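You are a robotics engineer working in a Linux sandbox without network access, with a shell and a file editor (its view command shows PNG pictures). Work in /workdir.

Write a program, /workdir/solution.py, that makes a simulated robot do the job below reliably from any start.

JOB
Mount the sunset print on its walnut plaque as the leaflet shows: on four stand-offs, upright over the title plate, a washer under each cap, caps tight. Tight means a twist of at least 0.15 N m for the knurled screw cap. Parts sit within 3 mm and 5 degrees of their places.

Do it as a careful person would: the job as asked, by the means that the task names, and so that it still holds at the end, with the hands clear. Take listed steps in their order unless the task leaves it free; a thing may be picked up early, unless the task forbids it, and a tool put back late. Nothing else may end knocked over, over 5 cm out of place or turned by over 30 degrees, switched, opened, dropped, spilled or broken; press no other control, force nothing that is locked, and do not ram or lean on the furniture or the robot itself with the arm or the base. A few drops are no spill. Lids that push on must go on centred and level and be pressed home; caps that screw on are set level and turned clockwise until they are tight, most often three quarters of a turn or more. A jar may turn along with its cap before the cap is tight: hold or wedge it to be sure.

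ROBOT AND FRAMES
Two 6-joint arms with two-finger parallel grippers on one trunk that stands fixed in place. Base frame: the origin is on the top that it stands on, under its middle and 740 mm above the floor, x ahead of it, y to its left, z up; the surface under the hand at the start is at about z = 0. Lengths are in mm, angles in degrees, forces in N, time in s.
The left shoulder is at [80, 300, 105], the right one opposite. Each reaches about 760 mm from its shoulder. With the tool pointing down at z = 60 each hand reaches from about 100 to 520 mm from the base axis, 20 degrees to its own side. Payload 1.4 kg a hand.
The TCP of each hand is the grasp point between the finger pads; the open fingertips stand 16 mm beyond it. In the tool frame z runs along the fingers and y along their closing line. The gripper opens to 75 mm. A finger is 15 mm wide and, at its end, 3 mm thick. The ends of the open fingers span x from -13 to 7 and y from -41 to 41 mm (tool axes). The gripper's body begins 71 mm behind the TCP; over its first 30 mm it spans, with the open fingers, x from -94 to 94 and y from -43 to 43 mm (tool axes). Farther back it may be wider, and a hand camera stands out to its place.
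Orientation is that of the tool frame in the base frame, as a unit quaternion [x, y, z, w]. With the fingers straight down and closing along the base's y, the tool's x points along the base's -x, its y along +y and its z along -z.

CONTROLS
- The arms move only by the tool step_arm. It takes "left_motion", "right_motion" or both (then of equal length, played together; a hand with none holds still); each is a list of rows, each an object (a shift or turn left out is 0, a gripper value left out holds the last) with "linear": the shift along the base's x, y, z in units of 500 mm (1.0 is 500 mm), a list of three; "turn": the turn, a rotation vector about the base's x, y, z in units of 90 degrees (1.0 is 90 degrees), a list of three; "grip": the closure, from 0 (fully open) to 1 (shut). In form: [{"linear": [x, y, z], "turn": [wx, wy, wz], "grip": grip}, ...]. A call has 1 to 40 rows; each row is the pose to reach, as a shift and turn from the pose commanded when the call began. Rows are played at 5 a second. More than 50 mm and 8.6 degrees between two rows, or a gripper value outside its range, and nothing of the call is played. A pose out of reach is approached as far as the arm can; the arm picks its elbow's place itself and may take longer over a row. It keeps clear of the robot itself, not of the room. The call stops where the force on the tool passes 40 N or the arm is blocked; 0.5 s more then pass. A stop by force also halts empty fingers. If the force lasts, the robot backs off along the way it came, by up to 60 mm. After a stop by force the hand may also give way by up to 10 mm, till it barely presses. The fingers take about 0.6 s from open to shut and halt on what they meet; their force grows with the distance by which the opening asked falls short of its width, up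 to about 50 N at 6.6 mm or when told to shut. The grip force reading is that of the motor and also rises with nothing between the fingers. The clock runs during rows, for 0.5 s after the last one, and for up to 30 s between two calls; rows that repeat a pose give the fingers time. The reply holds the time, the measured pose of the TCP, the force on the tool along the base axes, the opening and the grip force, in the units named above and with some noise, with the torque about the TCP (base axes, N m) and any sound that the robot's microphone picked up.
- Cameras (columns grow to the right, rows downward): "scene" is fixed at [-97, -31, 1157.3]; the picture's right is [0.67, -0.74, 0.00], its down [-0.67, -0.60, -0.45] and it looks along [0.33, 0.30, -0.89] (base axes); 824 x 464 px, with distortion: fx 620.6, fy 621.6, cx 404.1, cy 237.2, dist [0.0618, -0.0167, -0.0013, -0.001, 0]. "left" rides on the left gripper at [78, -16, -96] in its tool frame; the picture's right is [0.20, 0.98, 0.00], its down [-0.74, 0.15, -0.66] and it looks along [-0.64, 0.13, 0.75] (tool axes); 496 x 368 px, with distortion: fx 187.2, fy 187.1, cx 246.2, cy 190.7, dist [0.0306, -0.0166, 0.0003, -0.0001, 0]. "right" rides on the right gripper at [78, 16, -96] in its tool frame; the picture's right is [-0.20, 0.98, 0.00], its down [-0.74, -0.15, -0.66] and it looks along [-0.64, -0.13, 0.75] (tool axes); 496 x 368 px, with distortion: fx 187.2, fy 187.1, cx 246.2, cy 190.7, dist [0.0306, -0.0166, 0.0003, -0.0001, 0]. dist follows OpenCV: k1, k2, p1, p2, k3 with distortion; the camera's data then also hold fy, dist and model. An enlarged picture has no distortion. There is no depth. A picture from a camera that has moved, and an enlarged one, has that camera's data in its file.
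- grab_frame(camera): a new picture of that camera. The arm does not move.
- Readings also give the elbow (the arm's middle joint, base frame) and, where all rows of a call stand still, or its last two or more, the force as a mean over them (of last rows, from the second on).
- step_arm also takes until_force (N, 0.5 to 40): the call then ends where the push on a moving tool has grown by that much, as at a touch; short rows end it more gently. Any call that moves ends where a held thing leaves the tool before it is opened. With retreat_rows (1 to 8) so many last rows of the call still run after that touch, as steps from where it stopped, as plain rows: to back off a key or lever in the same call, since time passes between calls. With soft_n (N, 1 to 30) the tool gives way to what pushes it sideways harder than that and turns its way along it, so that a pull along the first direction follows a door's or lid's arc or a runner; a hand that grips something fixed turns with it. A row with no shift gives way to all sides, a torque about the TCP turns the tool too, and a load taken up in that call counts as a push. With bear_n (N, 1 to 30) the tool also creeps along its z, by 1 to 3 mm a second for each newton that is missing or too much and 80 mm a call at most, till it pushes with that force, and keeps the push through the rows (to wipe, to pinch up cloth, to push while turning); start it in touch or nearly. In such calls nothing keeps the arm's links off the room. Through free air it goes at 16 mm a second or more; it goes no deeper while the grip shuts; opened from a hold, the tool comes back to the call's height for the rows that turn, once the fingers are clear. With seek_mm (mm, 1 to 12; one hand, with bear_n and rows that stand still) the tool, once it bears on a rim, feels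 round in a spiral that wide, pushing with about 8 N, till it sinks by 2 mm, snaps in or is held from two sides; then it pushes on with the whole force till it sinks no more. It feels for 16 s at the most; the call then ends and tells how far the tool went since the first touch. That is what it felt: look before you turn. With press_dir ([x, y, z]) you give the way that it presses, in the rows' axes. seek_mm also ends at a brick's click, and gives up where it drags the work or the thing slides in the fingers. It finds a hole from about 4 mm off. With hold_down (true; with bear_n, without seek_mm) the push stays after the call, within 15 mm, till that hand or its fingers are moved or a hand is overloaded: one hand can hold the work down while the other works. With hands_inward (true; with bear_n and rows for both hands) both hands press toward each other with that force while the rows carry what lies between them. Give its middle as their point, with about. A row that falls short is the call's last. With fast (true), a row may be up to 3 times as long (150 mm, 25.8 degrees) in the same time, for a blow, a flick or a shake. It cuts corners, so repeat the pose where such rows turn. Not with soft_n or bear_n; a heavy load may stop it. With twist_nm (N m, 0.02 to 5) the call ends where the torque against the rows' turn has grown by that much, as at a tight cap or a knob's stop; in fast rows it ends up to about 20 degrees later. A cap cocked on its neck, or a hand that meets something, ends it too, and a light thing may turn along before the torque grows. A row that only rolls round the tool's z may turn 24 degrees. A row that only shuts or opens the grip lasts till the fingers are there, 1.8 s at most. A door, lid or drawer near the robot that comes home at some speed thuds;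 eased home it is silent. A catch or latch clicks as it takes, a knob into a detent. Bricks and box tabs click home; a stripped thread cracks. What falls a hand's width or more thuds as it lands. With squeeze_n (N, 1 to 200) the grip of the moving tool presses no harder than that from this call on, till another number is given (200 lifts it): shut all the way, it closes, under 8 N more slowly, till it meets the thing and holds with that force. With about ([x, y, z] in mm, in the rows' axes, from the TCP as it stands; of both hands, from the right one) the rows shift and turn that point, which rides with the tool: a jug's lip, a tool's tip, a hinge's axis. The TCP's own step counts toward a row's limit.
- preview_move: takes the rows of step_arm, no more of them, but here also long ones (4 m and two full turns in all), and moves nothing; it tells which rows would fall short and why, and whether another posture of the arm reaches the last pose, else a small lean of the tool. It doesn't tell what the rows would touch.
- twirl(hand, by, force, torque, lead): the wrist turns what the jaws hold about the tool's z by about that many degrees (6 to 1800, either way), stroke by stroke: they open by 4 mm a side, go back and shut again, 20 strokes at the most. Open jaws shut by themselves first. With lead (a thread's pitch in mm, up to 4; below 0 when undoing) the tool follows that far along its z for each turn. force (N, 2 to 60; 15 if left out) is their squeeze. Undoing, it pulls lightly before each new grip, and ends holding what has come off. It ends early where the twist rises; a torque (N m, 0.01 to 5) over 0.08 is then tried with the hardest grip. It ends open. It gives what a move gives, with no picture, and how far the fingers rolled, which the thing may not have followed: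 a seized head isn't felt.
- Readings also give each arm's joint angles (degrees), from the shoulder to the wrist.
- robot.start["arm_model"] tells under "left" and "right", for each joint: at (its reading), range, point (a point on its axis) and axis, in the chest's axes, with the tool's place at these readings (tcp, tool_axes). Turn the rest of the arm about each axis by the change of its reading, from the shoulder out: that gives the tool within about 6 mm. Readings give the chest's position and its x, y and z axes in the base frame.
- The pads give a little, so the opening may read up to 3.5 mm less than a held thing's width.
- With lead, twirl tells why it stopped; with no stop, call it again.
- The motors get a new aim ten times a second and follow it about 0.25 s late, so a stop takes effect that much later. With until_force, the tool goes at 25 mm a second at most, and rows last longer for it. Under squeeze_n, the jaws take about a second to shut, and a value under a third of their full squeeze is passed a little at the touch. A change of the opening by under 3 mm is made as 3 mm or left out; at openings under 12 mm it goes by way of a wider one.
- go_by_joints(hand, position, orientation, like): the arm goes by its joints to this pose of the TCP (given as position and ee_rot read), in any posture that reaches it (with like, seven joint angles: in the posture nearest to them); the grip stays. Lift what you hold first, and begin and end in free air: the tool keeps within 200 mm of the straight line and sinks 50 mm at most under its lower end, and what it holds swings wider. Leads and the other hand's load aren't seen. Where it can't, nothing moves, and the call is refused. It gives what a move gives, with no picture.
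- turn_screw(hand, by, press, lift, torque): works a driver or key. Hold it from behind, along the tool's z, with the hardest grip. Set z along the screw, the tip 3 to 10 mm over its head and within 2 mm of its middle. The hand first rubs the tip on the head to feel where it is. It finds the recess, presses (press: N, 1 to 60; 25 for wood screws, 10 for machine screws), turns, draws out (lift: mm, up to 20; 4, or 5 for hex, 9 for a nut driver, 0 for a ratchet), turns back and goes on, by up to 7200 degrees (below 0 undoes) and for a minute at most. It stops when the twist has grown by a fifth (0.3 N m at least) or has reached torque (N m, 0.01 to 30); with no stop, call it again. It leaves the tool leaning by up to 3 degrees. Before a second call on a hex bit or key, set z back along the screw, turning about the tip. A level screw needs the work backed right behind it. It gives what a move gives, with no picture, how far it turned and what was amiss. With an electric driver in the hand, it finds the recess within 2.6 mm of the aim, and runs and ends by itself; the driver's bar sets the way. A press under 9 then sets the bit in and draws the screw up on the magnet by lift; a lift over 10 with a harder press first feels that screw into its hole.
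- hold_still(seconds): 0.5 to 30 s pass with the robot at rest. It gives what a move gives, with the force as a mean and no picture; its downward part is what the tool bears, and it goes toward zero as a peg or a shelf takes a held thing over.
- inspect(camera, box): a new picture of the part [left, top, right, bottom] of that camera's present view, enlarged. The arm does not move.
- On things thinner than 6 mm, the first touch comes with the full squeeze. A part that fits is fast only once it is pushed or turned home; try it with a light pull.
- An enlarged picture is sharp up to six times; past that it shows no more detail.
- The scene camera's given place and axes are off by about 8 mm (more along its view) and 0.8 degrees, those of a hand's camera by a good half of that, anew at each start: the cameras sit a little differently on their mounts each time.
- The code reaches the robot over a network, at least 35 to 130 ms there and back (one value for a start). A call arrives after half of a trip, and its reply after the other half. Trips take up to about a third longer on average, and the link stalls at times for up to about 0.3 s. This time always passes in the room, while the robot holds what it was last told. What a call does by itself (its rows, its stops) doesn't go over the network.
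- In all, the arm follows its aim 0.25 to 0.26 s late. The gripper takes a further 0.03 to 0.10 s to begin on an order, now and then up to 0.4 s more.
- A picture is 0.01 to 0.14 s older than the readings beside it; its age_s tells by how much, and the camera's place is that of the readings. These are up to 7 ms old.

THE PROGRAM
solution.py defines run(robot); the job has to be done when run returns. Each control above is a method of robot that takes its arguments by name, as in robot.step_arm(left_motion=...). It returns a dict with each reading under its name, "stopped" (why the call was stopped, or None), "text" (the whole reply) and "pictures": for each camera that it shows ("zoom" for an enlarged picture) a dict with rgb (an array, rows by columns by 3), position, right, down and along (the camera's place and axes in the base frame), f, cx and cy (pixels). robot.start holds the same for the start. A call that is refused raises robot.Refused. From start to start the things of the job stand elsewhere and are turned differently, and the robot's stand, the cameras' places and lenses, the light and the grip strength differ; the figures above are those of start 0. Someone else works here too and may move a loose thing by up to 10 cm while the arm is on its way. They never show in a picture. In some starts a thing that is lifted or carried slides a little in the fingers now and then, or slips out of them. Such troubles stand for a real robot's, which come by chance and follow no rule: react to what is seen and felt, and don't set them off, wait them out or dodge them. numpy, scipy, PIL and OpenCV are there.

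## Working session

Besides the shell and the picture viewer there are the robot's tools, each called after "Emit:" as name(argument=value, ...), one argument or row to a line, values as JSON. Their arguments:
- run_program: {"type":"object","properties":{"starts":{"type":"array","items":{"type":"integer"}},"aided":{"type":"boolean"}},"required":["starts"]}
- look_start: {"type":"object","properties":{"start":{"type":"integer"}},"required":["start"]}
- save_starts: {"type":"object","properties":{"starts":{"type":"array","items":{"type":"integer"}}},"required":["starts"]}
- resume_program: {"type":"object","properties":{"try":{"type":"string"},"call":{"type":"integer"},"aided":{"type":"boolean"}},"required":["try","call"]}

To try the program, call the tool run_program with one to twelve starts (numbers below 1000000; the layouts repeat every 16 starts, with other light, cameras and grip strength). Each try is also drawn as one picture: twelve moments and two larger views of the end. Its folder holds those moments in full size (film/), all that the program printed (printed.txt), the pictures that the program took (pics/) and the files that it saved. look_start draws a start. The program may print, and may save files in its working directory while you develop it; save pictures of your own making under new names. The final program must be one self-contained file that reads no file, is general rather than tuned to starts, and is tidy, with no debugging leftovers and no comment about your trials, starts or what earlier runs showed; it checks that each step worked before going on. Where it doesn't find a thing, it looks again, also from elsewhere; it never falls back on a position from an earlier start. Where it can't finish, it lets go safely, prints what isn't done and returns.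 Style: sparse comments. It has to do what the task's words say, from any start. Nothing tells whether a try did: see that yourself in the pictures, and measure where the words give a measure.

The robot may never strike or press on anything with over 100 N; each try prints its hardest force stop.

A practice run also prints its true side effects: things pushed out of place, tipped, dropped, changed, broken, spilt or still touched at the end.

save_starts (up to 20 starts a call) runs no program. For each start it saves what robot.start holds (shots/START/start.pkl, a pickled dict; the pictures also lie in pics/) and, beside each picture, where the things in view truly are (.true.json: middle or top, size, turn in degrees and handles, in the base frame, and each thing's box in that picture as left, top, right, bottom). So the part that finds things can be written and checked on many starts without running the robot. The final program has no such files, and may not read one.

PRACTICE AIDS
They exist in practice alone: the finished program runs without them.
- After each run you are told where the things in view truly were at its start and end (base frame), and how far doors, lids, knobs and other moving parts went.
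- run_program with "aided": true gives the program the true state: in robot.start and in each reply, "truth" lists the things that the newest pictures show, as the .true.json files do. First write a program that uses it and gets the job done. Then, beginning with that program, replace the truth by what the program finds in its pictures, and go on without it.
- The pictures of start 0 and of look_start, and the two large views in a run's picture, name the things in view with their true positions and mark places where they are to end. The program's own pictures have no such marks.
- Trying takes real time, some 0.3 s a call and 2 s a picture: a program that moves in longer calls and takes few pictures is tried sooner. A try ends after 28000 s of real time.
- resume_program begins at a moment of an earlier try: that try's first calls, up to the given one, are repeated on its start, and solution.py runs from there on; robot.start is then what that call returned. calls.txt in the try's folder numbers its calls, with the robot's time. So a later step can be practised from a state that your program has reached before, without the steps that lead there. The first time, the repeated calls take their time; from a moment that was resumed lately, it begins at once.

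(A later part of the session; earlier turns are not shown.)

```bash
cd /workdir && cat src/sheet.py src/caps.py src/job.py
```

```text
DEPTH, GAP, TILTS = 17., 22., (3., 6., 10., 14., 18., 24., 30.)
SHEET = vec(*((x, y, z) for x in np.linspace(-1, 1, 7) * PRINT[0] for y in np.linspace(-1, 1, 5) * PRINT[1] for z in (-1, 0)))


class Pinch:
    """A way to hold the print by its faces. T is the tool's pose in the print's frame."""

    def __init__(self, arm, edge, offset, angle, flip):
        E, z, y = pose(rz(90 * edge)), rz(angle) @ vec(1, 0, 0), UP * flip
        tip = vec(DEPTH - PRINT[edge % 2], offset, -.5)
        self.arm, self.T, self.spot = arm, E @ pose(np.c_[np.cross(y, z), y, z], tip - 16 * z), app(E, tip - 8 * z)
        self.cost, self.snags = (angle / 50) ** 2 + (offset / 70) ** 2 + 1.5 * (flip != arm.chain.sign), 0
        self.name = arm.side[0], edge, offset, angle, flip * arm.chain.sign  #D


class Sheet:
    """The print in the fingers. T is its pose in the tool frame."""
    weight, kind = .11, None

    def __init__(self, pinch, T):
        self.pinch, self.T, self.snags = pinch, T, 0

    def pose(self):
        return self.T

    def points(self):
        return app(self.T, SHEET)


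class Lie:
    """The print at P on a support of some size, over whose far edge it tips when lifted at a spot."""

    def __init__(self, P, support=None, size=HOLES[2]):
        self.P, self.support, self.size = P, P if support is None else support, size

    def hinge(self, spot):
        """That edge, as a pose with x away from the spot; None if the print would tip over a corner."""
        middle = app(inv(self.support), self.P[:3, 3])
        way = (middle - app(inv(self.support) @ self.P, spot))[:2]
        reach = (np.sign(way) * self.size[:2] - middle[:2]) / (way + 1e-9)
        k = int(np.where(reach > 0, reach, np.inf).argmin())
        if abs(middle[:2] + way * reach[k])[1 - k] > self.size[1 - k] - 8:
            return None
        return self.support @ pose(rz(90 * k + 180 * (way[k] < 0))) @ pose(p=(self.size[k], 0, middle[2] - 1))

    def stations(self, H, tilt, T, spot):
        """Tool poses: holding the tipped print, round the edge of the lying one, and drawn back from that."""
        tipped, normal = H @ pose(ry(tilt)) @ inv(H) @ self.P, self.P[:3, 2]
        held = tipped @ T
        flat = shifted(held, app(self.P, spot) - app(tipped, spot))
        return held, flat, shifted(flat, -27 * unit(flat[:3, 2] - normal * (normal @ flat[:3, 2])))


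class Mounting:
    """Brings the print from its rest onto the studs."""
    YAWS = np.arange(0., 360., 15.)

    def __init__(self, scene):
        self.scene, self.lie, self.table, self.then, self.retreat, self.lost = scene, None, None, None, None, False
        self.pinches = [Pinch(arm, edge, offset, angle, flip) for arm in scene.arms for edge in range(4)
                        for offset in ((-55, -28, 0, 28, 55) if edge % 2 else (-20, 0, 20))
                        for angle in range(-60, 61, 15) for flip in (1, -1)]

    def step(self):
        """Does what comes next. Tells whether the print is mounted."""
        arm = self.scene.holder()
        if self.lost:
            self.find()
        elif self.scene.mounted is not None:
            pass
        elif arm is None:
            self.take()
        elif self.then is None:
            self.hang(arm)
        else:
            self.lay_back(arm, self.then)
        return self.scene.mounted is not None

    def recover(self):
        if self.retreat:
            self.lost = self.scene.mounted is None
            self.retreat[0].grip(GAP, 3)
            self.draw_back()
        arm = self.scene.holder()
        self.scene.recover()
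        if arm:
            self.measure(arm, False)

    def on_studs(self, z=47., plaque=None):
        return Lie((self.scene.plaque.pose() if plaque is None else plaque) @ pose(p=vec(*SEAT[:2], z)))

    def on_rest(self, yaw):
        rest = self.scene.rest
        return Lie(pose(rz(yaw), rest[:3, 3] + PRINT[2] * UP), rest, REST)

    def lying(self):
        return self.lie or Lie(self.scene.print.pose(), self.scene.rest, REST)

    def furnish(self, arm):
        scene = self.scene
        scene.furnish(arm, idle=False)
        scene.room.blocks = [block for block in scene.room.blocks if block[1] is not PRINT]

    def effort(self, pinch, lie, scale=16.):
        """The cost of making or giving up this pinch, and the tilt that it takes."""
        H, best = lie.hinge(pinch.spot), (np.inf, None)
        if H is None or np.linalg.norm(app(lie.P @ pinch.T, Chain.HAND) - pinch.arm.chain.base) > 620:
            return best
        for tilt in TILTS:
            if (tilt / scale) ** 2 < best[0]:
                held, flat, back = lie.stations(H, tilt, pinch.T, pinch.spot)
                tools = flat, back, held, moved(flat, gap(back, flat) / 2), shifted(held, 25 * UP), shifted(back, 25 * UP)
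                best = min(best, ((tilt / scale) ** 2 + self.scene.strain(pinch.arm, tools, GAP, 2.5), tilt), key=lambda b: b[0])
        return best

    def efforts(self, lie, scale=16.):
        out = []
        for arm in self.scene.arms:
            self.furnish(arm)
            out += [self.effort(pinch, lie, scale)[0] for pinch in self.pinches if pinch.arm is arm]
        return np.array(out)

    def plan(self):
        """The best pinch, and the yaw at which to lay the print back on its rest for another one, if any."""
        own = vec(*(pinch.cost + 2 * pinch.snags for pinch in self.pinches))
        start, end = own + self.efforts(self.lying()), self.efforts(self.on_studs(), 12.)
        rest, yaws = end, [None] * len(end)
        if (start + end).min() > 6:
            if self.table is None:
                self.table = np.array([self.efforts(self.on_rest(yaw)) for yaw in self.YAWS])
            for _ in range(3):
                again = 2 + self.table + (self.table + own + rest).min(1)[:, None]
                rest = np.minimum(end, again.min(0))
            yaws = [None if e <= r else yaw for e, r, yaw in zip(end, rest, self.YAWS[again.argmin(0)])]
        best = int((start + rest).argmin())
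        print('print plan', self.pinches[best].name, yaws[best], f'{own[best]:.1f} {start[best]:.1f} {end[best]:.1f} {rest[best]:.1f}')  #D
        if not np.isfinite((start + rest)[best]):
            raise Setback('the print cannot be grasped where it lies')
        return self.pinches[best], yaws[best]

    def poses(self, pinch, lie, T, scale=16.):
        self.furnish(pinch.arm)
        tilt = self.effort(pinch, lie, scale)[1]
        if tilt is None:
            raise Setback('there is no room to hold the print there')
        return tilt, lie.stations(lie.hinge(pinch.spot), tilt, T, pinch.spot)

    def take(self):
        scene = self.scene
        pinch, self.then = self.plan()
        arm, pinch.snags = pinch.arm, pinch.snags + 1
        scene.park(scene.other(arm))
        tilt, (held, flat, back) = self.poses(pinch, self.lying(), pinch.T)
        scene.travel(arm, leaning(arm, shifted(back, 45 * UP)), GAP)
        if self.lie is None:
            before = scene.print.pose()
            fit = scene.follow(scene.print, arm.look())
            print('  print seen', fit and (fit.share(), gap(fit.T, before)))  #D
            if fit is None or stride(fit.T, before) > 12:
                self.lost = fit is None or stride(fit.T, before) > 25
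                raise Setback('the print is not where it was')
            held, flat, back = self.lying().stations(self.lying().hinge(pinch.spot), tilt, pinch.T, pinch.spot)
        arm.slide(back, within=2.)
        arm.slide(flat, within=2.)
        self.retreat = arm, back
        arm.slide(held, within=3.)
        arm.grip(0., 7, squeeze_n=200)
        print(f'  shut {arm.width:.1f} tilt {tilt}', gap(arm.tool(), held), arm.force)  #D
        arm.hold, self.retreat = Sheet(pinch, inv(pinch.T)), None
        if scene.print in scene.things:
            scene.things.remove(scene.print)
        arm.slide(shifted(arm.tool(), 30 * UP))
        self.measure(arm, False)
        pinch.snags -= 1

    def views(self, arm, P, plaque):
        """Pictures of the print near P from the hand and from overhead. If asked, they are tied together by the plaque."""
        scene = self.scene
        wide = arm.look()
        far = scene.overhead.zoom(scene.plaque.pose()[:3, 3] + 30 * UP if plaque else P[:3, 3], 420)
        seen = None
        if plaque:
            hide = [app(P, SHEET * (1.04, 1.06, 1.))]
            fits = [scene.plaque.watch(view.covered(hide), share=.5) for view in (far, wide)]
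            print('    plaque', [fit and (round(fit.share(), 2), int(fit.hits())) for fit in fits])  #D
            if not any(fits):
                scene.find_plaque(arm)
                raise Setback('the plaque is not where it was')
            seen = scene.plaque.pose()
            for view, fit in zip((far, wide), fits):
                view.source.place(view)
                if fit:
                    view.T = seen @ inv(fit.T) @ fit.view.T
        tool = wide.T @ inv(arm.lens())
        return [wide.bare().covered([app(tool, hull) for hull in hand_hulls(arm.width)]), far], tool, seen

    def measure(self, arm, plaque=True):
        """Finds how the print sits in the fingers. Gives the plaque's pose as the arm would have it."""
        hold = arm.hold
        views, tool, seen = self.views(arm, arm.tool() @ hold.T, plaque)
        P, spot = tool @ hold.T, app(tool @ hold.T, hold.pinch.spot)
        fit = None
        for turn in (0., 6., -6., 14., -14.):
            start = pose(p=spot) @ pose(rotv(turn * P[:3, 2])) @ pose(p=-spot) @ P
            tried = track(views, print_model, P, doubt((3., 3., 2.), (1., 1., 2.)) * (1 + turn ** 2 / 4), (20, 10, 5, 3, 2), start)
            fit = tried if fit is None or tried.hits() > fit.hits() else fit
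            if fit.share() > .65:
                break
        print(f'    sheet {fit.share():.2f} {fit.hits()}', gap(fit.T, P), f'{fit.spread(HOLES[2]):.2f}')  #D
        for view in views: arm.robot.stash('sheet', view, keep=True, P=fit.T, plaque=seen, stack=list(self.scene.stack))  #D
        if fit.share() < .4:
            arm.hold, self.lost = None, True
            raise Setback('the print is not in the fingers')
        hold.T = inv(tool) @ fit.T
        return None if seen is None else arm.tool() @ inv(tool) @ seen

    def carry(self, arm, T):
        goal = next((q for h in (35, 25, 15) if arm.chain.room(q := arm.solve(shifted(T, h * UP))) > 1), None)
        if goal is None:
            raise Setback('a pose is out of reach')
        self.scene.travel(arm, goal)

    def let_go(self, arm, flat, back):
        arm.hold, self.retreat = None, (arm, back)
        arm.grip(GAP, 3)
        arm.slide(flat, 5., within=2.5)

    def draw_back(self):
        (arm, back), self.retreat = self.retreat, None
        arm.slide(back, 8.)
        arm.follow([leaning(arm, shifted(back, 45 * UP))], 20.)

    def lay_back(self, arm, yaw):
        scene, lie = self.scene, self.on_rest(yaw)
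        tilt, (held, flat, back) = self.poses(arm.hold.pinch, lie, inv(arm.hold.T))
        self.carry(arm, held)
        arm.slide(shifted(held, 10 * UP), within=3.)
        arm.slide(held, 6.)
        self.let_go(arm, flat, back)
        self.lie = None
        scene.belief.reset(scene.print.at, (*lie.P[:2, 3], yaw), (4., 4., 3.))
        scene.things.append(scene.print)
        self.draw_back()
        scene.follow(scene.print, arm.look())
        print('  laid back', gap(scene.print.pose(), lie.P))  #D

    def hang(self, arm):
        """Threads the tipped print on the two far studs, then lowers its near edge."""
        scene, hold, pinch = self.scene, arm.hold, arm.hold.pinch
        tilt, _ = self.poses(pinch, self.on_studs(), pinch.T, 12.)
        level = self.on_studs()
        far = np.abs(app(inv(level.hinge(pinch.spot)) @ level.P, HOLES)[:, 0]) < 1

        def stations(z, plaque=None):
            lie = self.on_studs(z, plaque)
            return lie.stations(lie.hinge(pinch.spot), tilt, inv(hold.T), pinch.spot)

        def holes():
            return app(hold.T, HOLES[far] - .5 * UP)

        top = STUDS[0, 2]
        self.carry(arm, stations(top)[0])
        plaque = self.measure(arm)
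        for trial in (0., 0., 1.5, -1.5):
            aside = trial * level.hinge(pinch.spot)[:3, 0]
            arm.slide(stations(top + 8, plaque)[0], within=3.)
            for _ in range(3):
                arm.line_up(holes(), app(plaque, STUDS[far]) + aside, 7., .7)
                plaque = self.measure(arm)
                off = arm.misses(holes(), app(plaque, STUDS[far]) + aside)
                print('    off', off.round(1).tolist())  #D
                if np.linalg.norm(off[:, :2], axis=1).max() < 1.:
                    break
            arm.dip(holes().mean(0), top - 7.)
            plaque = self.measure(arm)
            off = app(arm.tool(), holes()) - app(plaque, STUDS[far])
            print('  dip', off.round(1).tolist(), arm.aim - arm.q, arm.force)  #D
            if off[:, 2].max() < -2.:
                break
            arm.dip(holes().mean(0), top + 8.)
        else:
            raise Setback('the print does not go on the studs')
        _, flat, back = stations(47., plaque)
        self.let_go(arm, flat, back)
        for _ in range(4):
            P = self.seated(arm, ~far)
            if scene.mounted is not None:
                break
            aside = (app(scene.plaque.pose(), STUDS) - app(P, HOLES))[~far].mean(0) * (1, 1, 0)
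            arm.slide(shifted(flat, 19 * UP), 6.)
            flat, back = (shifted(T, np.clip(aside, -4, 4)) for T in (flat, back))
            arm.slide(shifted(flat, 19 * UP), within=1.)
            arm.slide(flat, 5.)
        self.lie, self.retreat = Lie(P), (arm, back)
        self.draw_back()

    def seated(self, arm, near):
        """Finds the print on the studs, and notes it as mounted if it lies on the stand-offs."""
        fits, P = [], self.on_studs(SEAT[2]).P
        views, _, plaque = self.views(arm, P, True)
        for rise in (0., 11.3):
            axis = unit(np.cross(HOLES[near].mean(0), UP))
            start = P @ pose(rotv(axis * math.degrees(rise / np.linalg.norm(2 * HOLES[near].mean(0)))), UP * rise / 2)
            fits.append(track(views, print_model, start, doubt((1.5, 1.5, 1.), (1., 1., 1.5)), (10, 5, 3, 2)))
        fit = max(fits, key=Fit.hits)
        holes = app(inv(plaque) @ fit.T, HOLES) - STUDS
        print('  seated?', [(round(f.share(), 2), int(f.hits())) for f in fits], holes.round(1).tolist())  #D
        for view in views: arm.robot.stash('seated', view, keep=True, P=fit.T, plaque=plaque, stack=list(self.scene.stack))  #D
        if fit.share() > .5 and holes[:, 2].max() < -6 and np.abs(holes[:, :2]).max() < 2.5:
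            d = gap(inv(plaque) @ fit.T, pose(p=SEAT))
            self.scene.mounted = moved(pose(p=SEAT), np.clip(d, -.8, .8) * (1, 1, 0, 0, 0, .6))
            self.scene.stack = [SEAT[2]] * 4
        return fit.T

    def find(self):
        """Searches for the print, which may lie anyhow."""
        scene, best = self.scene, None
        if scene.print in scene.things:
            scene.things.remove(scene.print)
        seen = {arm: len(views) for arm, views in scene.views.items()}
        scene.search()
        views = [view for arm, n in seen.items() for view in scene.views[arm][n:]]
        for (x, y, yaw), _ in matches(views, print_pattern, 30., count=2):
            near = sorted(views, key=lambda v: math.dist(v.T[:2, 3], (x, y)))[:3]
            for z, lean in itertools.product((41., 22.), (vec(0, 0, 0), *(15 * circle(4)))):
                T = pose(rz(yaw) @ rotv(lean), (x, y, z))
                fit = track(near, print_model, T, doubt((15., 15., 15.), 10.), (24, 14, 8, 4, 2))
                best = fit if best is None or fit.hits() > best.hits() else best
        print(f'  found print {best.share():.2f} {best.hits()}', best.T[:3, 3], best.T[:3, 2])  #D
        if best.share() < .55 or best.hits() < 60:
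            raise Setback('the print is not to be seen')
        self.lost, self.lie, P = False, Lie(best.T), best.T
        if P[2, 2] > .999 and abs(P[2, 3] - PRINT[2]) < 3 and scene.support(P[:3, 3]) != PLAQUE[2]:
            self.lie, self.table = None, None
            scene.belief.reset(scene.print.at, (*P[:2, 3], heading(P[:3, 0])), (2., 2., 1.))
            scene.things.append(scene.print)
            if not within(app(inv(scene.rest), P[:3, 3]), REST):
                scene.rest = pose(scene.rest[:3, :3], (*P[:2, 3], 0.))


class Caps(Hardware):
    """Sets the caps on the studs and screws them down."""
    START, HOME, WIDE = 52.6, 49., 34.

    def __init__(self, scene):
        super().__init__(scene, CAP)
        self.loose = None

    def step(self):
        if self.loose is None:
            super().step()
        else:
            self.tighten(self.loose)
            self.loose = None
        return not self.studs and self.loose is None

    def check(self, arm, k):
        self.studs.remove(k)
        self.loose, self.scene.stack[k] = k, self.START + CAP.height / 2

    def around(self, k, yaw, lean=0., z=51.5):
        R = down(yaw, lean)
        return pose(R, vec(*self.scene.stud(k)[:2], z) - R @ PAD)

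    def arc(self, arm, k, lean):
        """The longest run of yaws, clockwise, through which this arm can turn the cap."""
        self.scene.furnish(arm, self.scene.stud(k), idle=False)
        best, run, roll = [], [], None
        for yaw in range(720, 0, -10):
            T = self.around(k, yaw, lean)
            if self.scene.strain(arm, [T], self.WIDE, 4.) > 1.2:
                run = []
                continue
            roll, last = arm.solve(T)[5], roll
            run = (run if run and abs(roll - last) < 40 else []) + [yaw]
            best = max(best, run, key=len)
        spare = max(0, len(best) - 17) // 2
        return best[spare:spare + 17]

    def height(self, arm, k):
        """How high the cap's middle stands, if the cap is seen on the stud."""
        scene = self.scene
        wide, close = arm.look(), arm.zoom(scene.stud(k), 80)
        plaque = scene.follow(scene.plaque, wide, close)
        if plaque is None:
            scene.find_plaque(arm)
            raise Setback('the plaque is not where it was')
        close = close.bare()
        arm.place(close)
        close = close.covered(arm.hulls(), .3)
        T = pose(p=vec(*app(plaque.T, STUDS[k])[:2], scene.stack[k] - CAP.height / 2))
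        fit = track([close], CAP.model, T, doubt((.4, .4, 3.), .5), (20, 10, 5, 2))
        arm.robot.stash('cap', close, T=fit.T, kind='cap', plaque=plaque.T)  #D
        print(f'    cap {fit.share():.2f} z {fit.T[2, 3] - app(plaque.T, STUDS[k])[2] + STUDS[k, 2]:.2f}', gap(fit.T, T)[:2], f'plaque {plaque.share():.2f}', scene.belief.x[scene.plaque.at])  #D
        return fit.T[2, 3] - app(plaque.T, STUDS[k])[2] + STUDS[k, 2]

    def tighten(self, k):
        scene = self.scene
        ways = [(arm, lean, self.arc(arm, k, lean)) for arm in scene.arms for lean in (0., 12., -12.)]
        arm, lean, yaws = max(ways, key=lambda w: min(len(w[2]), 15) - abs(w[1]) / 3 - 2 * (w[0] in scene.parked))
        print('tighten', k, arm.side, lean, yaws[:1], len(yaws))  #D
        if len(yaws) < 4:
            raise Setback('there is no room to turn a cap')
        scene.park(scene.other(arm))
        scene.travel(arm, leaning(arm, self.around(k, yaws[0], lean, 80.)), self.WIDE)
        self.height(arm, k)
        for stroke in range(14):
            arm.slide(self.around(k, yaws[0], lean), within=1.5)
            self.height(arm, k)
            arm.grip(0., 6, squeeze_n=20)
            path = [arm.solve(self.around(k, yaw, lean, 50.)) for yaw in np.arange(yaws[0], yaws[-1] - 1, -5.)]
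            stopped = None
            try:
                arm.follow(path, 45., twist_nm=.22)
            except Stopped as why:
                stopped = why
            o = arm.robot.log[-1]['out']  #D
            print(f'  stroke {stroke} w {arm.width:.1f} turned {wrap(yaws[0] - heading(-arm.tool()[:3, 0]) - 90) + 90:.0f}', stopped, arm.aim - arm.q, arm.force, o[arm.side + '_ft_torque'], app(arm.tool(), PAD) - scene.stud(k))  #D
            arm.grip(self.WIDE, 3)
            now = yaws[0] + wrap(heading(-arm.tool()[:3, 0]) - yaws[0] + 90) - 90
            arm.follow([arm.solve(self.around(k, yaw, lean)) for yaw in np.linspace(now, yaws[0], 24)], 45.)
            if stopped and self.height(arm, k) < self.HOME + .8:
                break
        scene.stack[k] = self.HOME + CAP.height / 2
        arm.slide(shifted(arm.tool(), 30 * UP))


class Survey:
    """Finds the plaque, the print, the board and the small parts."""

    def __init__(self, scene):
        self.scene, self.todo = scene, list(scene.arms)

    def step(self):
        scene = self.scene
        if self.todo:
            scene.survey(self.todo[0])
            scene.park(self.todo.pop(0))
            return False
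        if not (scene.plaque.known and scene.print.known):
            scene.search()
            return False
        scene.rest = shifted(scene.print.pose(), -PRINT[2] * UP)
        view = scene.overhead.look()
        for thing in sorted(scene.things, key=lambda thing: -thing.known * thing.shown(view)):
            if thing.known:
                fit = thing.watch(view)
                print('  overhead', thing.top, scene.belief.x[thing.at], fit and (round(fit.share(), 2), int(fit.hits())))  #D
        print('  parts', [(p.kind.name[0], *p.middle[:2].round().astype(int).tolist(), round(float(max(p.votes.values())), 1)) for p in scene.parts], 'wall', scene.room.wall)  #D
        return True

    def recover(self):
        self.scene.recover()


def carry_out(stage, setbacks=10):
    """Runs a stage to its end. Gives the last setback if it cannot be finished."""
    trouble, last = False, 'the parts were not found'
    for _ in range(30):
        try:
            if trouble:
                trouble = False
                stage.recover()
            stage.scene.robot.checkpoint(type(stage).__name__, STATE)  #D
            if stage.step():
                return None
        except (Setback, stage.scene.robot.Refused) as why:
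            trouble, last, setbacks = True, why, setbacks - 1
            print('SETBACK', why, traceback.extract_tb(why.__traceback__)[1:][-3:] and [f.name for f in traceback.extract_tb(why.__traceback__)[1:]])  #D
            if setbacks < 0:
                break
    return last


def finish(scene, stages):
    global STATE  #D
    STATE = scene, stages  #D
    while stages and not (why := carry_out(stages[0][1])):
        stages.pop(0)
        if len(stages) < UNTIL: return  #D
    if stages:
        print(f'Not done: {", ".join(name for name, _ in stages)} ({why}).')
    for arm in scene.arms:
        scene.park(arm)


def run(robot):
    scene = Scene(robot)
    finish(scene, [('finding the parts', Survey(scene)), ('the stand-offs', Hardware(scene, BARREL)),
                   ('the print', Mounting(scene)), ('the washers', Hardware(scene, WASHER)), ('the caps', Caps(scene))])
```

```bash
cd /workdir && cat exp/base.py exp/full.py dev.py world.py ed.py tile.py last.sh; ls runs/020_start0 | head -60; ls runs
```

```text
import pickle,time,traceback,os,io,sys,glob
np.set_printoptions(precision=2,suppress=True,linewidth=170)
class Log:
    def __init__(s,robot):
        s.r=robot; s.log=[]; s.start=robot.start; s.Refused=robot.Refused; s.tag=None; s.truth={}; s.keep=[]
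        s.log.append(dict(name='start',args={},out={k:v for k,v in robot.start.items() if k!='pictures'},tag=None)); s.first=0; s.imgs={}
    def __getattr__(s,n):
        def f(**k):
            try: o=getattr(s.r,n)(**k)
            except s.Refused as e:
                s.log.append(dict(name=n,args=k,out=None,tag=str(e)));print('  ! refused',e);raise
            for t in o.get('truth') or []: s.truth[(t['name'],tuple(t['centre']))]=t
            s.log.append(dict(name=n,args=k,out={a:b for a,b in o.items() if a!='pictures'},tag=s.tag))
            if o['stopped'] or 'out of reach' in o['text']: print('  !',s.n(),n,o['stopped'],[l[:200] for l in o['text'].split('\n') if 'reach' in l])
            for l in o['text'].split('\n'):
                if 'sound' in l or 'heard' in l: print('  ~',s.n(),l[:150])
            return o
        return f
    def n(s): return s.first+len(s.log)-1
    def stash(s,tag,v,keep=False,**k):
        if not keep: v.source.place(v)
        d={a:b for a,b in v.__dict__.items() if a not in('source','img','rgb','open')}
        d['jpg']=cv2.imencode('.png',v.rgb)[1];d['mask']=cv2.imencode('.png',v.open.astype(np.uint8))[1]
        s.keep.append(dict(tag=tag,view=d,lens=v.source.lens() if hasattr(v.source,'lens') else None,call=s.n(),**k))
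    def save(s):
        pickle.dump(s.log,open('log.pkl','wb'));pickle.dump((s.keep,list(s.truth.values())),open('keep.pkl','wb'))
    def names(s): return {id(v):k for k,v in globals().items() if isinstance(v,(type,Kind,type(run))) and getattr(v,'__module__',None)==run.__module__ or k in('PRINT','UP')}
    def checkpoint(s,tag,state):
        names=s.names()
        class P(pickle.Pickler):
            def persistent_id(_,o):
                if o is s: return 'robot'
                if isinstance(o,np.ndarray) and o.dtype==np.uint8 and o.ndim==3:
                    if id(o) not in s.imgs:
                        s.imgs[id(o)]=(o,f'ck_img{len(s.imgs)}.png');cv2.imwrite(s.imgs[id(o)][1],o)
                    return s.imgs[id(o)][1]
                return names.get(id(o))
        S=state[0] if isinstance(state,tuple) else state
        with open(f'ck_{s.n()}_{tag}.pkl','wb') as f: P(f).dump(state)
        if tag!=s.tag: print(f'== {tag} call {s.n()} cpu {time.process_time():.0f}')
        s.tag=tag
    def restore(s,path):
        class U(pickle.Unpickler):
            def persistent_load(_,k): return s if k=='robot' else cv2.imread(os.path.dirname(path)+'/'+k) if k.endswith('.png') else globals()[k]
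        s.first=int(os.path.basename(path).split('_')[1])
        return U(open(path,'rb')).load()
def _get(v):
    d=dict(v.__dict__);del d['img'];d['open']=np.packbits(v.open>0);return d
def _set(v,d):
    v.__dict__.update(d)
    if 'img' not in d: v.img=(v.rgb*v.gain).astype(np.float32);v.open=np.unpackbits(v.open)[:v.h*v.w].reshape(v.h,v.w).astype(np.float32)
def _copy(v):
    c=View.__new__(View);c.__dict__.update(v.__dict__);return c
View.__getstate__,View.__setstate__,View.__copy__=_get,_set,_copy
real_run=globals().get('run')
def run(robot):
    r=Log(robot)
    try: main(r)
    finally: r.save()
def show(tag,o): print('>>',tag,'|',' / '.join(l for l in o['text'].split('\n') if not l.startswith(('right_','chest','left_elbow','left_joint','left_ee','left_pos')))[:500])
UNTIL=0
def main(r): real_run(r)
import json,pickle,glob,os,sys,time
for f in 'kin cam edge things belief arm find parts room scene hands sheet caps'.split()+os.environ.get('MORE','').split():
    exec(compile(open(f'/workdir/src/{f}.py').read(),f'/workdir/src/{f}.py','exec'))
from tile import tile
np.set_printoptions(precision=2,suppress=True,linewidth=170)
def loadpic(path):
    d=json.load(open(path[:-4]+'.json'));d['rgb']=cv2.imread(path)[:,:,::-1].copy();return d
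def load(path): return View(loadpic(path))
def draw(v,T,model,z=2,im=None,col=(255,255,0)):
    if im is None: im=cv2.resize((v.rgb[:,:,::-1]*(.6+.4*v.open[...,None])).astype(np.uint8),None,fx=z,fy=z,interpolation=cv2.INTER_CUBIC)
    eye=app(inv(T),v.T[:3,3])
    for e in model(eye,v):
        if not len(e.P):continue
        P,_=e.seen_from(eye);px=v.pix(app(inv(v.T)@T,P))
        for p in px[v.clear(px)]: cv2.circle(im,tuple(np.round(((p+.5)*z-.5)*16).astype(int).tolist()),14,col,-1,cv2.LINE_AA,4)
    return im
class Fake: pass
def survey_data(d):
    """arms and views of a logged survey run"""
    L=pickle.load(open(d+'/log.pkl','rb'));r=Fake();r.start=dict(L[0]['out']);r.start['pictures']={c:loadpic(f'{d}/pics/000_{c}.png') for c in ('left','right')}
    B=Belief();arms={s:Arm(r,s,B) for s in ('left','right')};views={s:[arms[s].make_view(r.start['pictures'][s])] for s in arms}
    files={s:sorted(glob.glob(f'{d}/pics/*_{s}.png'))[1:] for s in arms};cmd={s:a.chain.fk(a.q) for s,a in arms.items()};truth={}
    for e in L:
        for t in e['out'].get('truth') or []: truth[(t['name'],tuple(t['centre']))]=t
        if e['name']=='step_arm':
            for s,a in arms.items():
                if s+'_motion' in e['args']:
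                    w=e['args'][s+'_motion'][-1];cmd[s]=moved(cmd[s],np.r_[vec(*w['linear'])*500,vec(*w['turn'])*90]);a.aim=a.chain.ik(cmd[s]);a.note(e['out'])
        if e['name']=='grab_frame':
            s=e['args']['camera'];p=loadpic(files[s].pop(0));a=arms[s];a.q=a.chain.ik(View(p).T@inv(a.mount));views[s].append(a.make_view(p))
    return r,B,arms,views,list(truth.values())
def unstash(k):
    v=View.__new__(View);v.__dict__.update(k['view']);v.rgb=cv2.imdecode(v.jpg,1);v.open=cv2.imdecode(v.mask,0).astype(np.float32);v.img=(v.rgb*v.gain).astype(np.float32);return v
# offline scene from the truth of a layout
class W: pass
def truth_of(s):
    T={}
    for f in glob.glob(f'shots/{s}/pics/*.true.json')+glob.glob(f'shots/{s}/*.true.json'):
        d=json.load(open(f))
        for t in (d if isinstance(d,list) else d.get('things',d)): T[(t['name'],tuple(t['centre']))]=t
    for f in glob.glob(f'runs/01[012]_start{s}/keep.pkl'):
        for t in pickle.load(open(f,'rb'))[1]:
            if not any(n==t['name'] and np.linalg.norm(np.subtract(c,t['centre']))<110*('cap' not in n and 'barrel' not in n and 'washer' not in n)+15 for n,c in T): T[(t['name'],tuple(t['centre']))]=t
    return list(T.values())
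def world(s):
    r=Fake();r.start=pickle.load(open(f'shots/{s}/start.pkl','rb'));S=Scene(r);T=truth_of(s)
    S.belief.x[S.left.at[:9]]=0;S.belief.x[S.right.at[:9]]=0
    for th,n in((S.plaque,'walnut plaque'),(S.board,'hardware board'),(S.print,'sunset metal print')):
        for t in T:
            if t['name']==n: S.belief.x[th.at]=(*t['centre'][:2],t['yaw']);th.known=True
    for t in T:
        for k in(BARREL,WASHER,CAP):
            if k.name in t['name'] and t['size'][0]<25:
                p=Part(vec(*t['centre']));p.votes[k]=1.;p.tilt=t['tilt'];S.parts.append(p)
    R=S.room;R.wall=S.print.pose()[1,3]+275;R.open=R.open*0+99
    Ls=[t for t in T if t['name']=='leaflet'];ys=R.grid.xy[0,:,1];fr=0*ys+720
    for t in Ls: fr[np.abs(ys-t['centre'][1])<226]=t['centre'][0]-100
    R.fronts=fr;S.leaf=[t['centre'][:2] for t in Ls]
    for a in S.arms: a.q=a.aim=vec(-75.*a.chain.sign,-6.,106.,76.,0.,-60.*a.chain.sign)
    return S
def sub(path, a, b, n=1):
    s=open(path).read()
    assert a in s, (path, a)
    open(path,'w').write(s.replace(a,b) if n==0 else s.replace(a,b,n))
def cut(path, a, b, new):
    s=open(path).read(); i=s.index(a); j=len(s) if b is None else s.index(b,i)
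    open(path,'w').write(s[:i]+new+s[j:])
import sys,cv2,numpy as np
def tile(ims,cols,out,w=None,labels=None):
    h0=max(i.shape[0] for i in ims);w0=max(i.shape[1] for i in ims)
    rows=(len(ims)+cols-1)//cols
    S=np.zeros((rows*h0,cols*w0,3),np.uint8)
    for k,i in enumerate(ims):
        y,x=k//cols*h0,k%cols*w0
        S[y:y+i.shape[0],x:x+i.shape[1]]=i
        if labels: cv2.putText(S,str(labels[k]),(x+4,y+16),0,.5,(0,255,255),1,cv2.LINE_AA)
    if w and S.shape[1]>w: S=cv2.resize(S,None,fx=w/S.shape[1],fy=w/S.shape[1],interpolation=cv2.INTER_AREA)
    cv2.imwrite(out,S)
if __name__=='__main__':
    f=sys.argv[2:]
    tile([cv2.imread(x) for x in f],int(sys.argv[1]),'/workdir/v/a.png',1700,[x.split('/')[-1][:-4] for x in f])
#!/bin/bash
ls -d /workdir/runs/* | tail -${1:-1}
calls.txt
ck_0_Survey.pkl
ck_1078_Caps.pkl
ck_1088_Caps.pkl
ck_1127_Caps.pkl
ck_112_Hardware.pkl
ck_1149_Caps.pkl
ck_1177_Caps.pkl
ck_11_Survey.pkl
ck_1203_Caps.pkl
ck_1213_Caps.pkl
ck_121_Hardware.pkl
ck_1238_Caps.pkl
ck_1264_Caps.pkl
ck_1274_Caps.pkl
ck_1299_Caps.pkl
ck_1325_Caps.pkl
ck_1335_Caps.pkl
ck_143_Mounting.pkl
ck_145_Mounting.pkl
ck_166_Mounting.pkl
ck_169_Mounting.pkl
ck_189_Mounting.pkl
ck_22_Survey.pkl
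ck_23_Hardware.pkl
ck_36_Hardware.pkl
ck_392_Hardware.pkl
ck_402_Hardware.pkl
ck_421_Hardware.pkl
ck_431_Hardware.pkl
ck_443_Hardware.pkl
ck_456_Hardware.pkl
ck_475_Hardware.pkl
ck_487_Hardware.pkl
ck_500_Caps.pkl
ck_509_Caps.pkl
ck_525_Caps.pkl
ck_55_Hardware.pkl
ck_58_Hardware.pkl
ck_689_Caps.pkl
ck_68_Hardware.pkl
ck_698_Caps.pkl
ck_716_Caps.pkl
ck_83_Hardware.pkl
ck_877_Caps.pkl
ck_891_Caps.pkl
ck_901_Caps.pkl
ck_96_Hardware.pkl
ck_img0.png
ck_img1.png
ck_img10.png
ck_img100.png
ck_img101.png
ck_img102.png
ck_img103.png
ck_img104.png
ck_img105.png
ck_img106.png
ck_img107.png
ck_img108.png
002_start1
003_start13
004_start13
005_start13
006_start13
007_start13
008_start13
009_start13
010_start0
010_start1
010_start2
010_start3
010_start4
010_start5
010_start6
010_start7
011_start1
012_start10
012_start11
012_start12
012_start13
012_start14
012_start15
012_start4
012_start8
012_start9
013_start0
014_start0
015_start0
016_start0
017_start0
018_start0
018_start1
018_start2
019_start0
019_start13
019_start14
020_start0
```

```bash
cd /workdir && sed -n 1,150p runs/020_start0/printed.txt | cut -c1-200; ls runs/020_start0/film runs/020_start0 | grep -v ck_ | head -40; tail -30 runs/020_start0/printed.txt | cut -c1-400 | tail -8
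```

```text
== Survey call 0 cpu 1
  overhead 20.0 [298.29 422.18 -90.75] (np.float64(0.99), 398)
  overhead 41.0 [376.74 709.25 -85.44] (np.float64(0.99), 153)
  overhead 8.0 [336.77 162.43 -78.94] (np.float64(1.0), 120)
  parts [('b', 152, 253, 1.5), ('c', 156, 76, 1.7), ('b', 336, 209, 1.9), ('b', 470, 284, 1.4), ('w', 266, 227, 1.8), ('w', 274, 176, 2.1), ('c', 488, 139, 1.2), ('w', 286, 125, 1.6), ('b', 397, 9, 1.
== Hardware call 23 cpu 8
pick barrel left [470.4  284.26   9.5 ] 0.6 of 4
  seen barrel 0.95 [0.61 3.09 0.06] [0.   0.01 1.  ]
  shut 19.8 [-0.33  0.43 -0.93 -0.02  0.22 -0.03] [ 1.  -0.8 -0.5]
seat 1 90 -0.4
    held 0.88 [-0.9   0.86 10.46] [ 0.54  0.86 -0.61] -0.0
    plaque 0.93 318 [-0.06 -0.16 -0.22] miss [-5.95 -2.84 20.94]
    held 0.97 [-0.96  0.89 10.83] [ 0.47  0.89 -0.24] 0.1
    plaque 0.88 276 [-0.5  -0.13 -0.22] miss [0.59 0.23 5.31]
    held 0.95 [-0.85  0.89 10.83] [ 0.59  0.89 -0.24] 0.1
    plaque 0.84 262 [-0.28  0.01 -0.05] miss [0.05 0.13 4.41]
  dip 6.2 [-0.17  0.88  0.6  -0.44  0.61  0.67] [-0.4  0.5  1.7]
  check 0.83 [-0.23  0.13  0.13  0.11 -0.33 -0.11]
pick barrel left [335.59 208.52  17.5 ] 0.5 of 3
  seen barrel 0.00 [ 15.08 -22.68  -0.01] [0. 0. 1.]
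SETBACK the barrel is not where it was ['step', 'pick', 'examine']
pick barrel left [320.91 160.89  17.5 ] 0.3 of 3
  seen barrel 0.95 [ 0.19 -0.21  1.35] [0.   0.01 1.  ]
  shut 19.8 [-1.46 -0.06 -1.28  0.17  0.37  0.13] [ 2.8  0.3 -0.2]
seat 0 330 0.4
    held 1.00 [-0.84  0.93 10.55] [ 0.95  0.93 -0.16] 0.4
    plaque 0.79 286 [1.27 0.63 1.03] miss [-4.15 -2.25 16.32]
    held 0.97 [-0.84  0.8  10.64] [ 0.94  0.8  -0.07] 0.4
    plaque 0.74 213 [0.28 0.74 1.01] miss [ 0.42 -0.3   3.13]
  dip 7.1 [-0.43  0.89  0.37 -0.29 -0.73  0.59] [-1.1 -0.4  1.1]
  check 0.78 [ 0.82 -0.11  1.4   0.2   0.25 -0.19]
pick barrel left [397.39   8.91   9.5 ] 0.7 of 2
  seen barrel 0.85 [2.14 2.87 2.86] [0.01 0.02 1.  ]
  shut 18.9 [-1.99  0.59 -1.86  0.2   0.26 -0.22] [-2.9  2.3  1.8]
seat 2 90 -1.3
    held 0.88 [-0.84  0.75 10.19] [0.25 0.75 0.06] -1.2
    plaque 0.92 263 [-0.42 -1.26 -0.14] miss [-3.56  0.31 18.03]
    held 0.90 [-1.    0.81 10.45] [0.1  0.81 0.32] -1.2
    plaque 0.88 197 [-0.43 -0.32 -0.08] miss [-0.16 -0.58  3.7 ]
  dip 6.9 [-0.35  0.74  0.62 -0.42  0.38 -0.63] [0.3 0.3 1.3]
  check 0.88 [-1.41 -0.34  0.38  0.17 -0.24 -0.27]
pick barrel left [151.85 253.22   9.5 ] 1.0 of 1
  seen barrel 0.95 [-0.46  2.23  0.77] [0.   0.01 1.  ]
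  shut 18.9 [-0.25 -0.02  0.4  -0.04 -0.73 -0.22] [0.2 0.5 3.4]
seat 3 315 1.0
    held 0.98 [-0.65  0.77 12.16] [ 0.44  0.77 -0.26] 1.0
    plaque 0.74 227 [1.05 0.31 0.28] miss [-3.   -1.56 16.07]
    held 1.00 [-0.71  0.7  12.25] [ 0.38  0.7  -0.17] 1.0
    plaque 0.70 182 [1.02 0.07 0.32] miss [0.29 0.11 3.26]
  dip 5.5 [-0.22  1.1   0.01 -0.15 -0.53  0.5 ] [-1.3 -0.7  0.3]
  check 0.88 [ 1.77 -0.08  1.14  0.32 -0.36  0.26]
== Mounting call 143 cpu 16
print plan ('l', 1, 28, 0, 1.0) None 0.2 0.9 0.9 0.9
  print seen None
SETBACK the print is not where it was ['step', 'take']
search 1
  found print 0.95 211 [374.68 709.26  41.63] [ 0.01 -0.03  1.  ]
print plan ('l', 1, 55, 0, 1.0) None 0.6 1.0 0.9 0.9
  print seen (np.float64(0.8214285714285714), array([-0.38,  1.99,  1.45,  0.25, -0.06, -2.46]))
SETBACK the print is not where it was ['step', 'take']
print plan ('l', 1, 28, 0, 1.0) None 2.2 2.6 0.9 0.9
  print seen (np.float64(0.8631578947368421), array([ 0.34,  0.89,  1.85,  0.32, -0.06, -0.34]))
  shut 0.6 tilt 10.0 [-0.8   2.02  2.55  0.8  -0.05  0.25] [-0.7  5.4 -1.5]
    sheet 0.58 154 [  1.21 -10.18  -2.07  -0.86  -0.35   1.58] 0.29
    plaque [(np.float64(0.79), 91), (np.float64(0.73), 147)]
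    sheet 0.58 143 [-0.71  2.81  1.46  1.27 -0.1  -0.05] 0.28
    line_up gave up [[0.55 1.96 2.02]
 [0.   1.88 8.74]]
    plaque [(np.float64(0.9), 104), (np.float64(0.71), 61)]
    sheet 0.46 124 [ 0.56 -0.6   0.47 -0.35 -0.1  -0.02] 0.37
    off [[0.2, -1.8, 4.2], [0.2, 0.1, 10.0]]
    plaque [(np.float64(0.92), 101), (np.float64(0.62), 55)]
    sheet 0.48 130 [ 0.12 -0.11 -0.23  0.26  0.26 -0.06] 0.31
    off [[-0.0, 0.8, 2.5], [0.2, 1.1, 9.3]]
    plaque [(np.float64(0.97), 99), (np.float64(0.69), 60)]
    sheet 0.52 141 [ 0.09  0.29 -0.06 -0.08  0.01  0.04] 0.28
    off [[0.8, 0.1, 3.2], [0.4, 1.0, 9.1]]
    plaque [(np.float64(0.92), 152), (np.float64(0.55), 48)]
    sheet 0.63 172 [ 0.57  0.3   0.2   0.28 -0.61  0.09] 0.25
  dip [[0.9, -1.7, -2.0], [0.8, -1.8, -7.1]] [-0.48  1.29  0.16  1.3   0.37  0.25] [-0.9 -0.2  3.3]
    line_up gave up [[-0.27  0.52  1.74]
 [-0.54  0.97  6.24]]
    plaque [(np.float64(0.94), 101), (np.float64(0.57), 46)]
    sheet 0.49 131 [ 0.35  0.57 -0.37 -0.28  0.48  0.12] 0.32
    off [[0.5, 2.3, 1.7], [0.3, 2.1, 8.4]]
    line_up gave up [[ 0.1  -0.63  4.97]
 [-0.42  2.53  8.87]]
    plaque [(np.float64(0.95), 110), (np.float64(0.56), 45)]
    sheet 0.45 120 [-0.7  -0.06  0.1   0.05  0.16 -0.2 ] 0.31
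    off [[-1.3, 0.4, 1.3], [-0.4, 0.0, 7.8]]
    line_up gave up [[0.35 2.85 0.89]
 [0.16 1.41 9.93]]
    plaque [(np.float64(0.92), 110), (np.float64(0.65), 52)]
    sheet 0.46 125 [ 0.59  0.14 -0.14  0.12 -0.05  0.24] 0.32
    off [[0.3, -3.6, 2.9], [0.1, -2.0, 6.3]]
    plaque [(np.float64(0.94), 159), (np.float64(0.52), 44)]
    sheet 0.49 132 [-0.67  0.08  0.35  0.16 -0.25 -0.  ] 0.29
  dip [[-0.2, -1.7, -2.9], [-0.7, -1.7, -7.3]] [-0.36  1.12 -0.48  0.91  0.11 -0.9 ] [-0.4 -0.7  1.8]
    plaque [(np.float64(0.97), 172), (np.float64(0.64), 53)]
  seated? [(np.float64(0.51), 140), (np.float64(0.41), 109)] [[2.2, -0.8, -8.1], [2.2, -0.4, -9.9], [2.0, -0.4, -8.3], [2.0, -0.9, -6.5]]
== Hardware call 392 cpu 32
pick washer left [264.78 228.32  18.5 ] 2.4 of 4
  seen washer 0.91 [-1.43 -3.96  0.02] [ 0. -0.  1.]
  shut 18.9 [-0.34  1.02 -0.06  0.21 -0.16 -0.12] [ 2.2 -0.2  0.3]
seat 1 90 0.1
    held 0.89 [ 0.57  0.69 10.  ] [ 0.63  0.69 -0.94] -0.4
    plaque 0.91 221 [ 0.42 -0.9   0.65] miss [-3.86 -1.73 19.58]
    held 0.85 [ 0.48  0.68 10.03] [ 0.54  0.68 -0.91] -0.3
    plaque 0.90 176 [-0.45 -0.55  0.54] miss [ 0.94 -0.24  4.08]
    held 0.76 [0.51 0.68 9.98] [ 0.57  0.68 -0.96] -0.3
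    plaque 0.89 173 [-0.54 -0.32  0.5 ] miss [-0.    0.16  3.86]
  dip 5.9 [ 0.19  0.87  0.24 -0.14  0.62  0.73] [-0.2 -1.7  1.4]
  check 0.46 [-0.03 -0.    0.04  0.14  0.1  -0.  ]
pick washer left [275.15 177.93  18.5 ] 2.1 of 3
  seen washer 0.88 [-2.3  -5.4   0.34] [ 0. -0.  1.]
  shut 18.9 [-1.02 -0.63 -0.37 -0.12  0.08 -0.22] [ 3.2 -2.2 -0.7]
seat 0 330 -0.1
    held 0.85 [-3.17  0.75 10.59] [-1.27  0.75 -0.03] -0.0
    plaque 0.88 223 [0.49 0.72 0.83] miss [-2.66 -0.98 14.66]
    held 0.94 [-3.2   0.74 10.62] [-1.3   0.74 -0.01] -0.0
    plaque 0.91 245 [0.31 0.92 0.82] miss [-0.09 -0.07  4.1 ]
  dip 6.7 [ 0.27  1.33  0.42 -0.2  -0.54  0.81] [ 0.4 -1.3  5.6]
  check 0.74 [ 0.34  0.31  0.34 -0.03 -0.24 -0.  ]
pick washer left [283.78 120.86  18.5 ] 2.4 of 2
  seen washer 0.91 [-0.02  1.89  0.73] [-0.    0.01  1.  ]
  shut 20.1 [ 0.65 -1.45  1.43 -0.25 -0.07 -0.33] [ 0.1 -0.3  0.9]
seat 2 90 -0.2
    held 0.79 [ 1.05  0.73 12.14] [ 0.72  0.73 -0.28] -0.3
    plaque 0.85 195 [ 0.08  0.87 -0.07] miss [-2.77 -4.31 17.08]
    held 0.86 [ 1.1   0.73 12.14] [ 0.76  0.73 -0.29] -0.3
    plaque 0.86 183 [-0.18  1.12 -0.07] miss [ 0.29 -0.6   2.81]
    held 0.87 [ 1.13  0.73 12.15] [ 0.79  0.73 -0.27] -0.4
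    plaque 0.84 181 [-0.19  0.93 -0.16] miss [-0.09 -0.1   4.26]
  dip 6.8 [ 0.38  0.95  0.3  -0.23  0.7  -0.66] [0.2 0.3 0.9]
  check 0.79 [-1.54  0.58 -0.05 -0.09  0.05  0.  ]
pick washer left [294.53  73.17  18.5 ] 2.5 of 1
  seen washer 0.91 [-1.87 -2.36  1.19] [ 0.   -0.01  1.  ]
  shut 20.1 [-0.72 -0.2  -0.7  -0.06  0.15 -0.07] [ 1.3 -1.7  0.2]
seat 3 315 -0.3
    held 0.92 [-1.8   0.78 10.12] [-0.25  0.78 -0.17] -0.3
    plaque 0.67 171 [0.79 0.64 0.88] miss [-1.42  0.6  17.74]
    held 0.82 [-1.83  0.77 10.17] [-0.28  0.77 -0.13] -0.3
    plaque 0.62 125 [0.58 0.8  0.84] miss [0.49 0.02 5.22]
  dip 6.7 [ 0.43  1.24  0.12 -0.04  0.83  0.95] [ 0.4 -1.5  3.4]
  check 0.87 [-0.02 -0.37  0.43  0.27  0.28  0.  ]
== Caps call 500 cpu 39
pick cap left [442.78 546.63   6.  ] 0.2 of 4
  seen cap 0.92 [-0.33 -2.21  0.03] [-0.01  0.03  1.  ]
  shut 21.0 [-0.11 -0.14 -0.02  0.12 -0.2   0.22] [-5.1 -1.   0.7]
seat 1 90 -1.5
runs/020_start0:
calls.txt
film
film.png
keep.pkl
log.pkl
pics
printed.txt
solution.py

runs/020_start0/film:
00_0s.png
01_78s.png
02_164s.png
03_417s.png
04_712s.png
05_986s.png
06_1376s.png
07_1889s.png
08_2330s.png
09_2489s.png
10_2599s.png
11_2707s.png
tighten 3 left 0.0 [480] 17
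    cap 0.75 z 52.63 [-1.94 -0.53] plaque 0.57 [296.81 418.35 -90.19]
search 11
SETBACK no clear path ['step', 'tighten', 'height', 'find_plaque', 'search', 'survey', 'travel']
tighten 3 left 0.0 [480] 17
search 12
SETBACK the plaque is not where it was ['step', 'tighten', 'height']
Not done: the caps (the plaque is not where it was).
```

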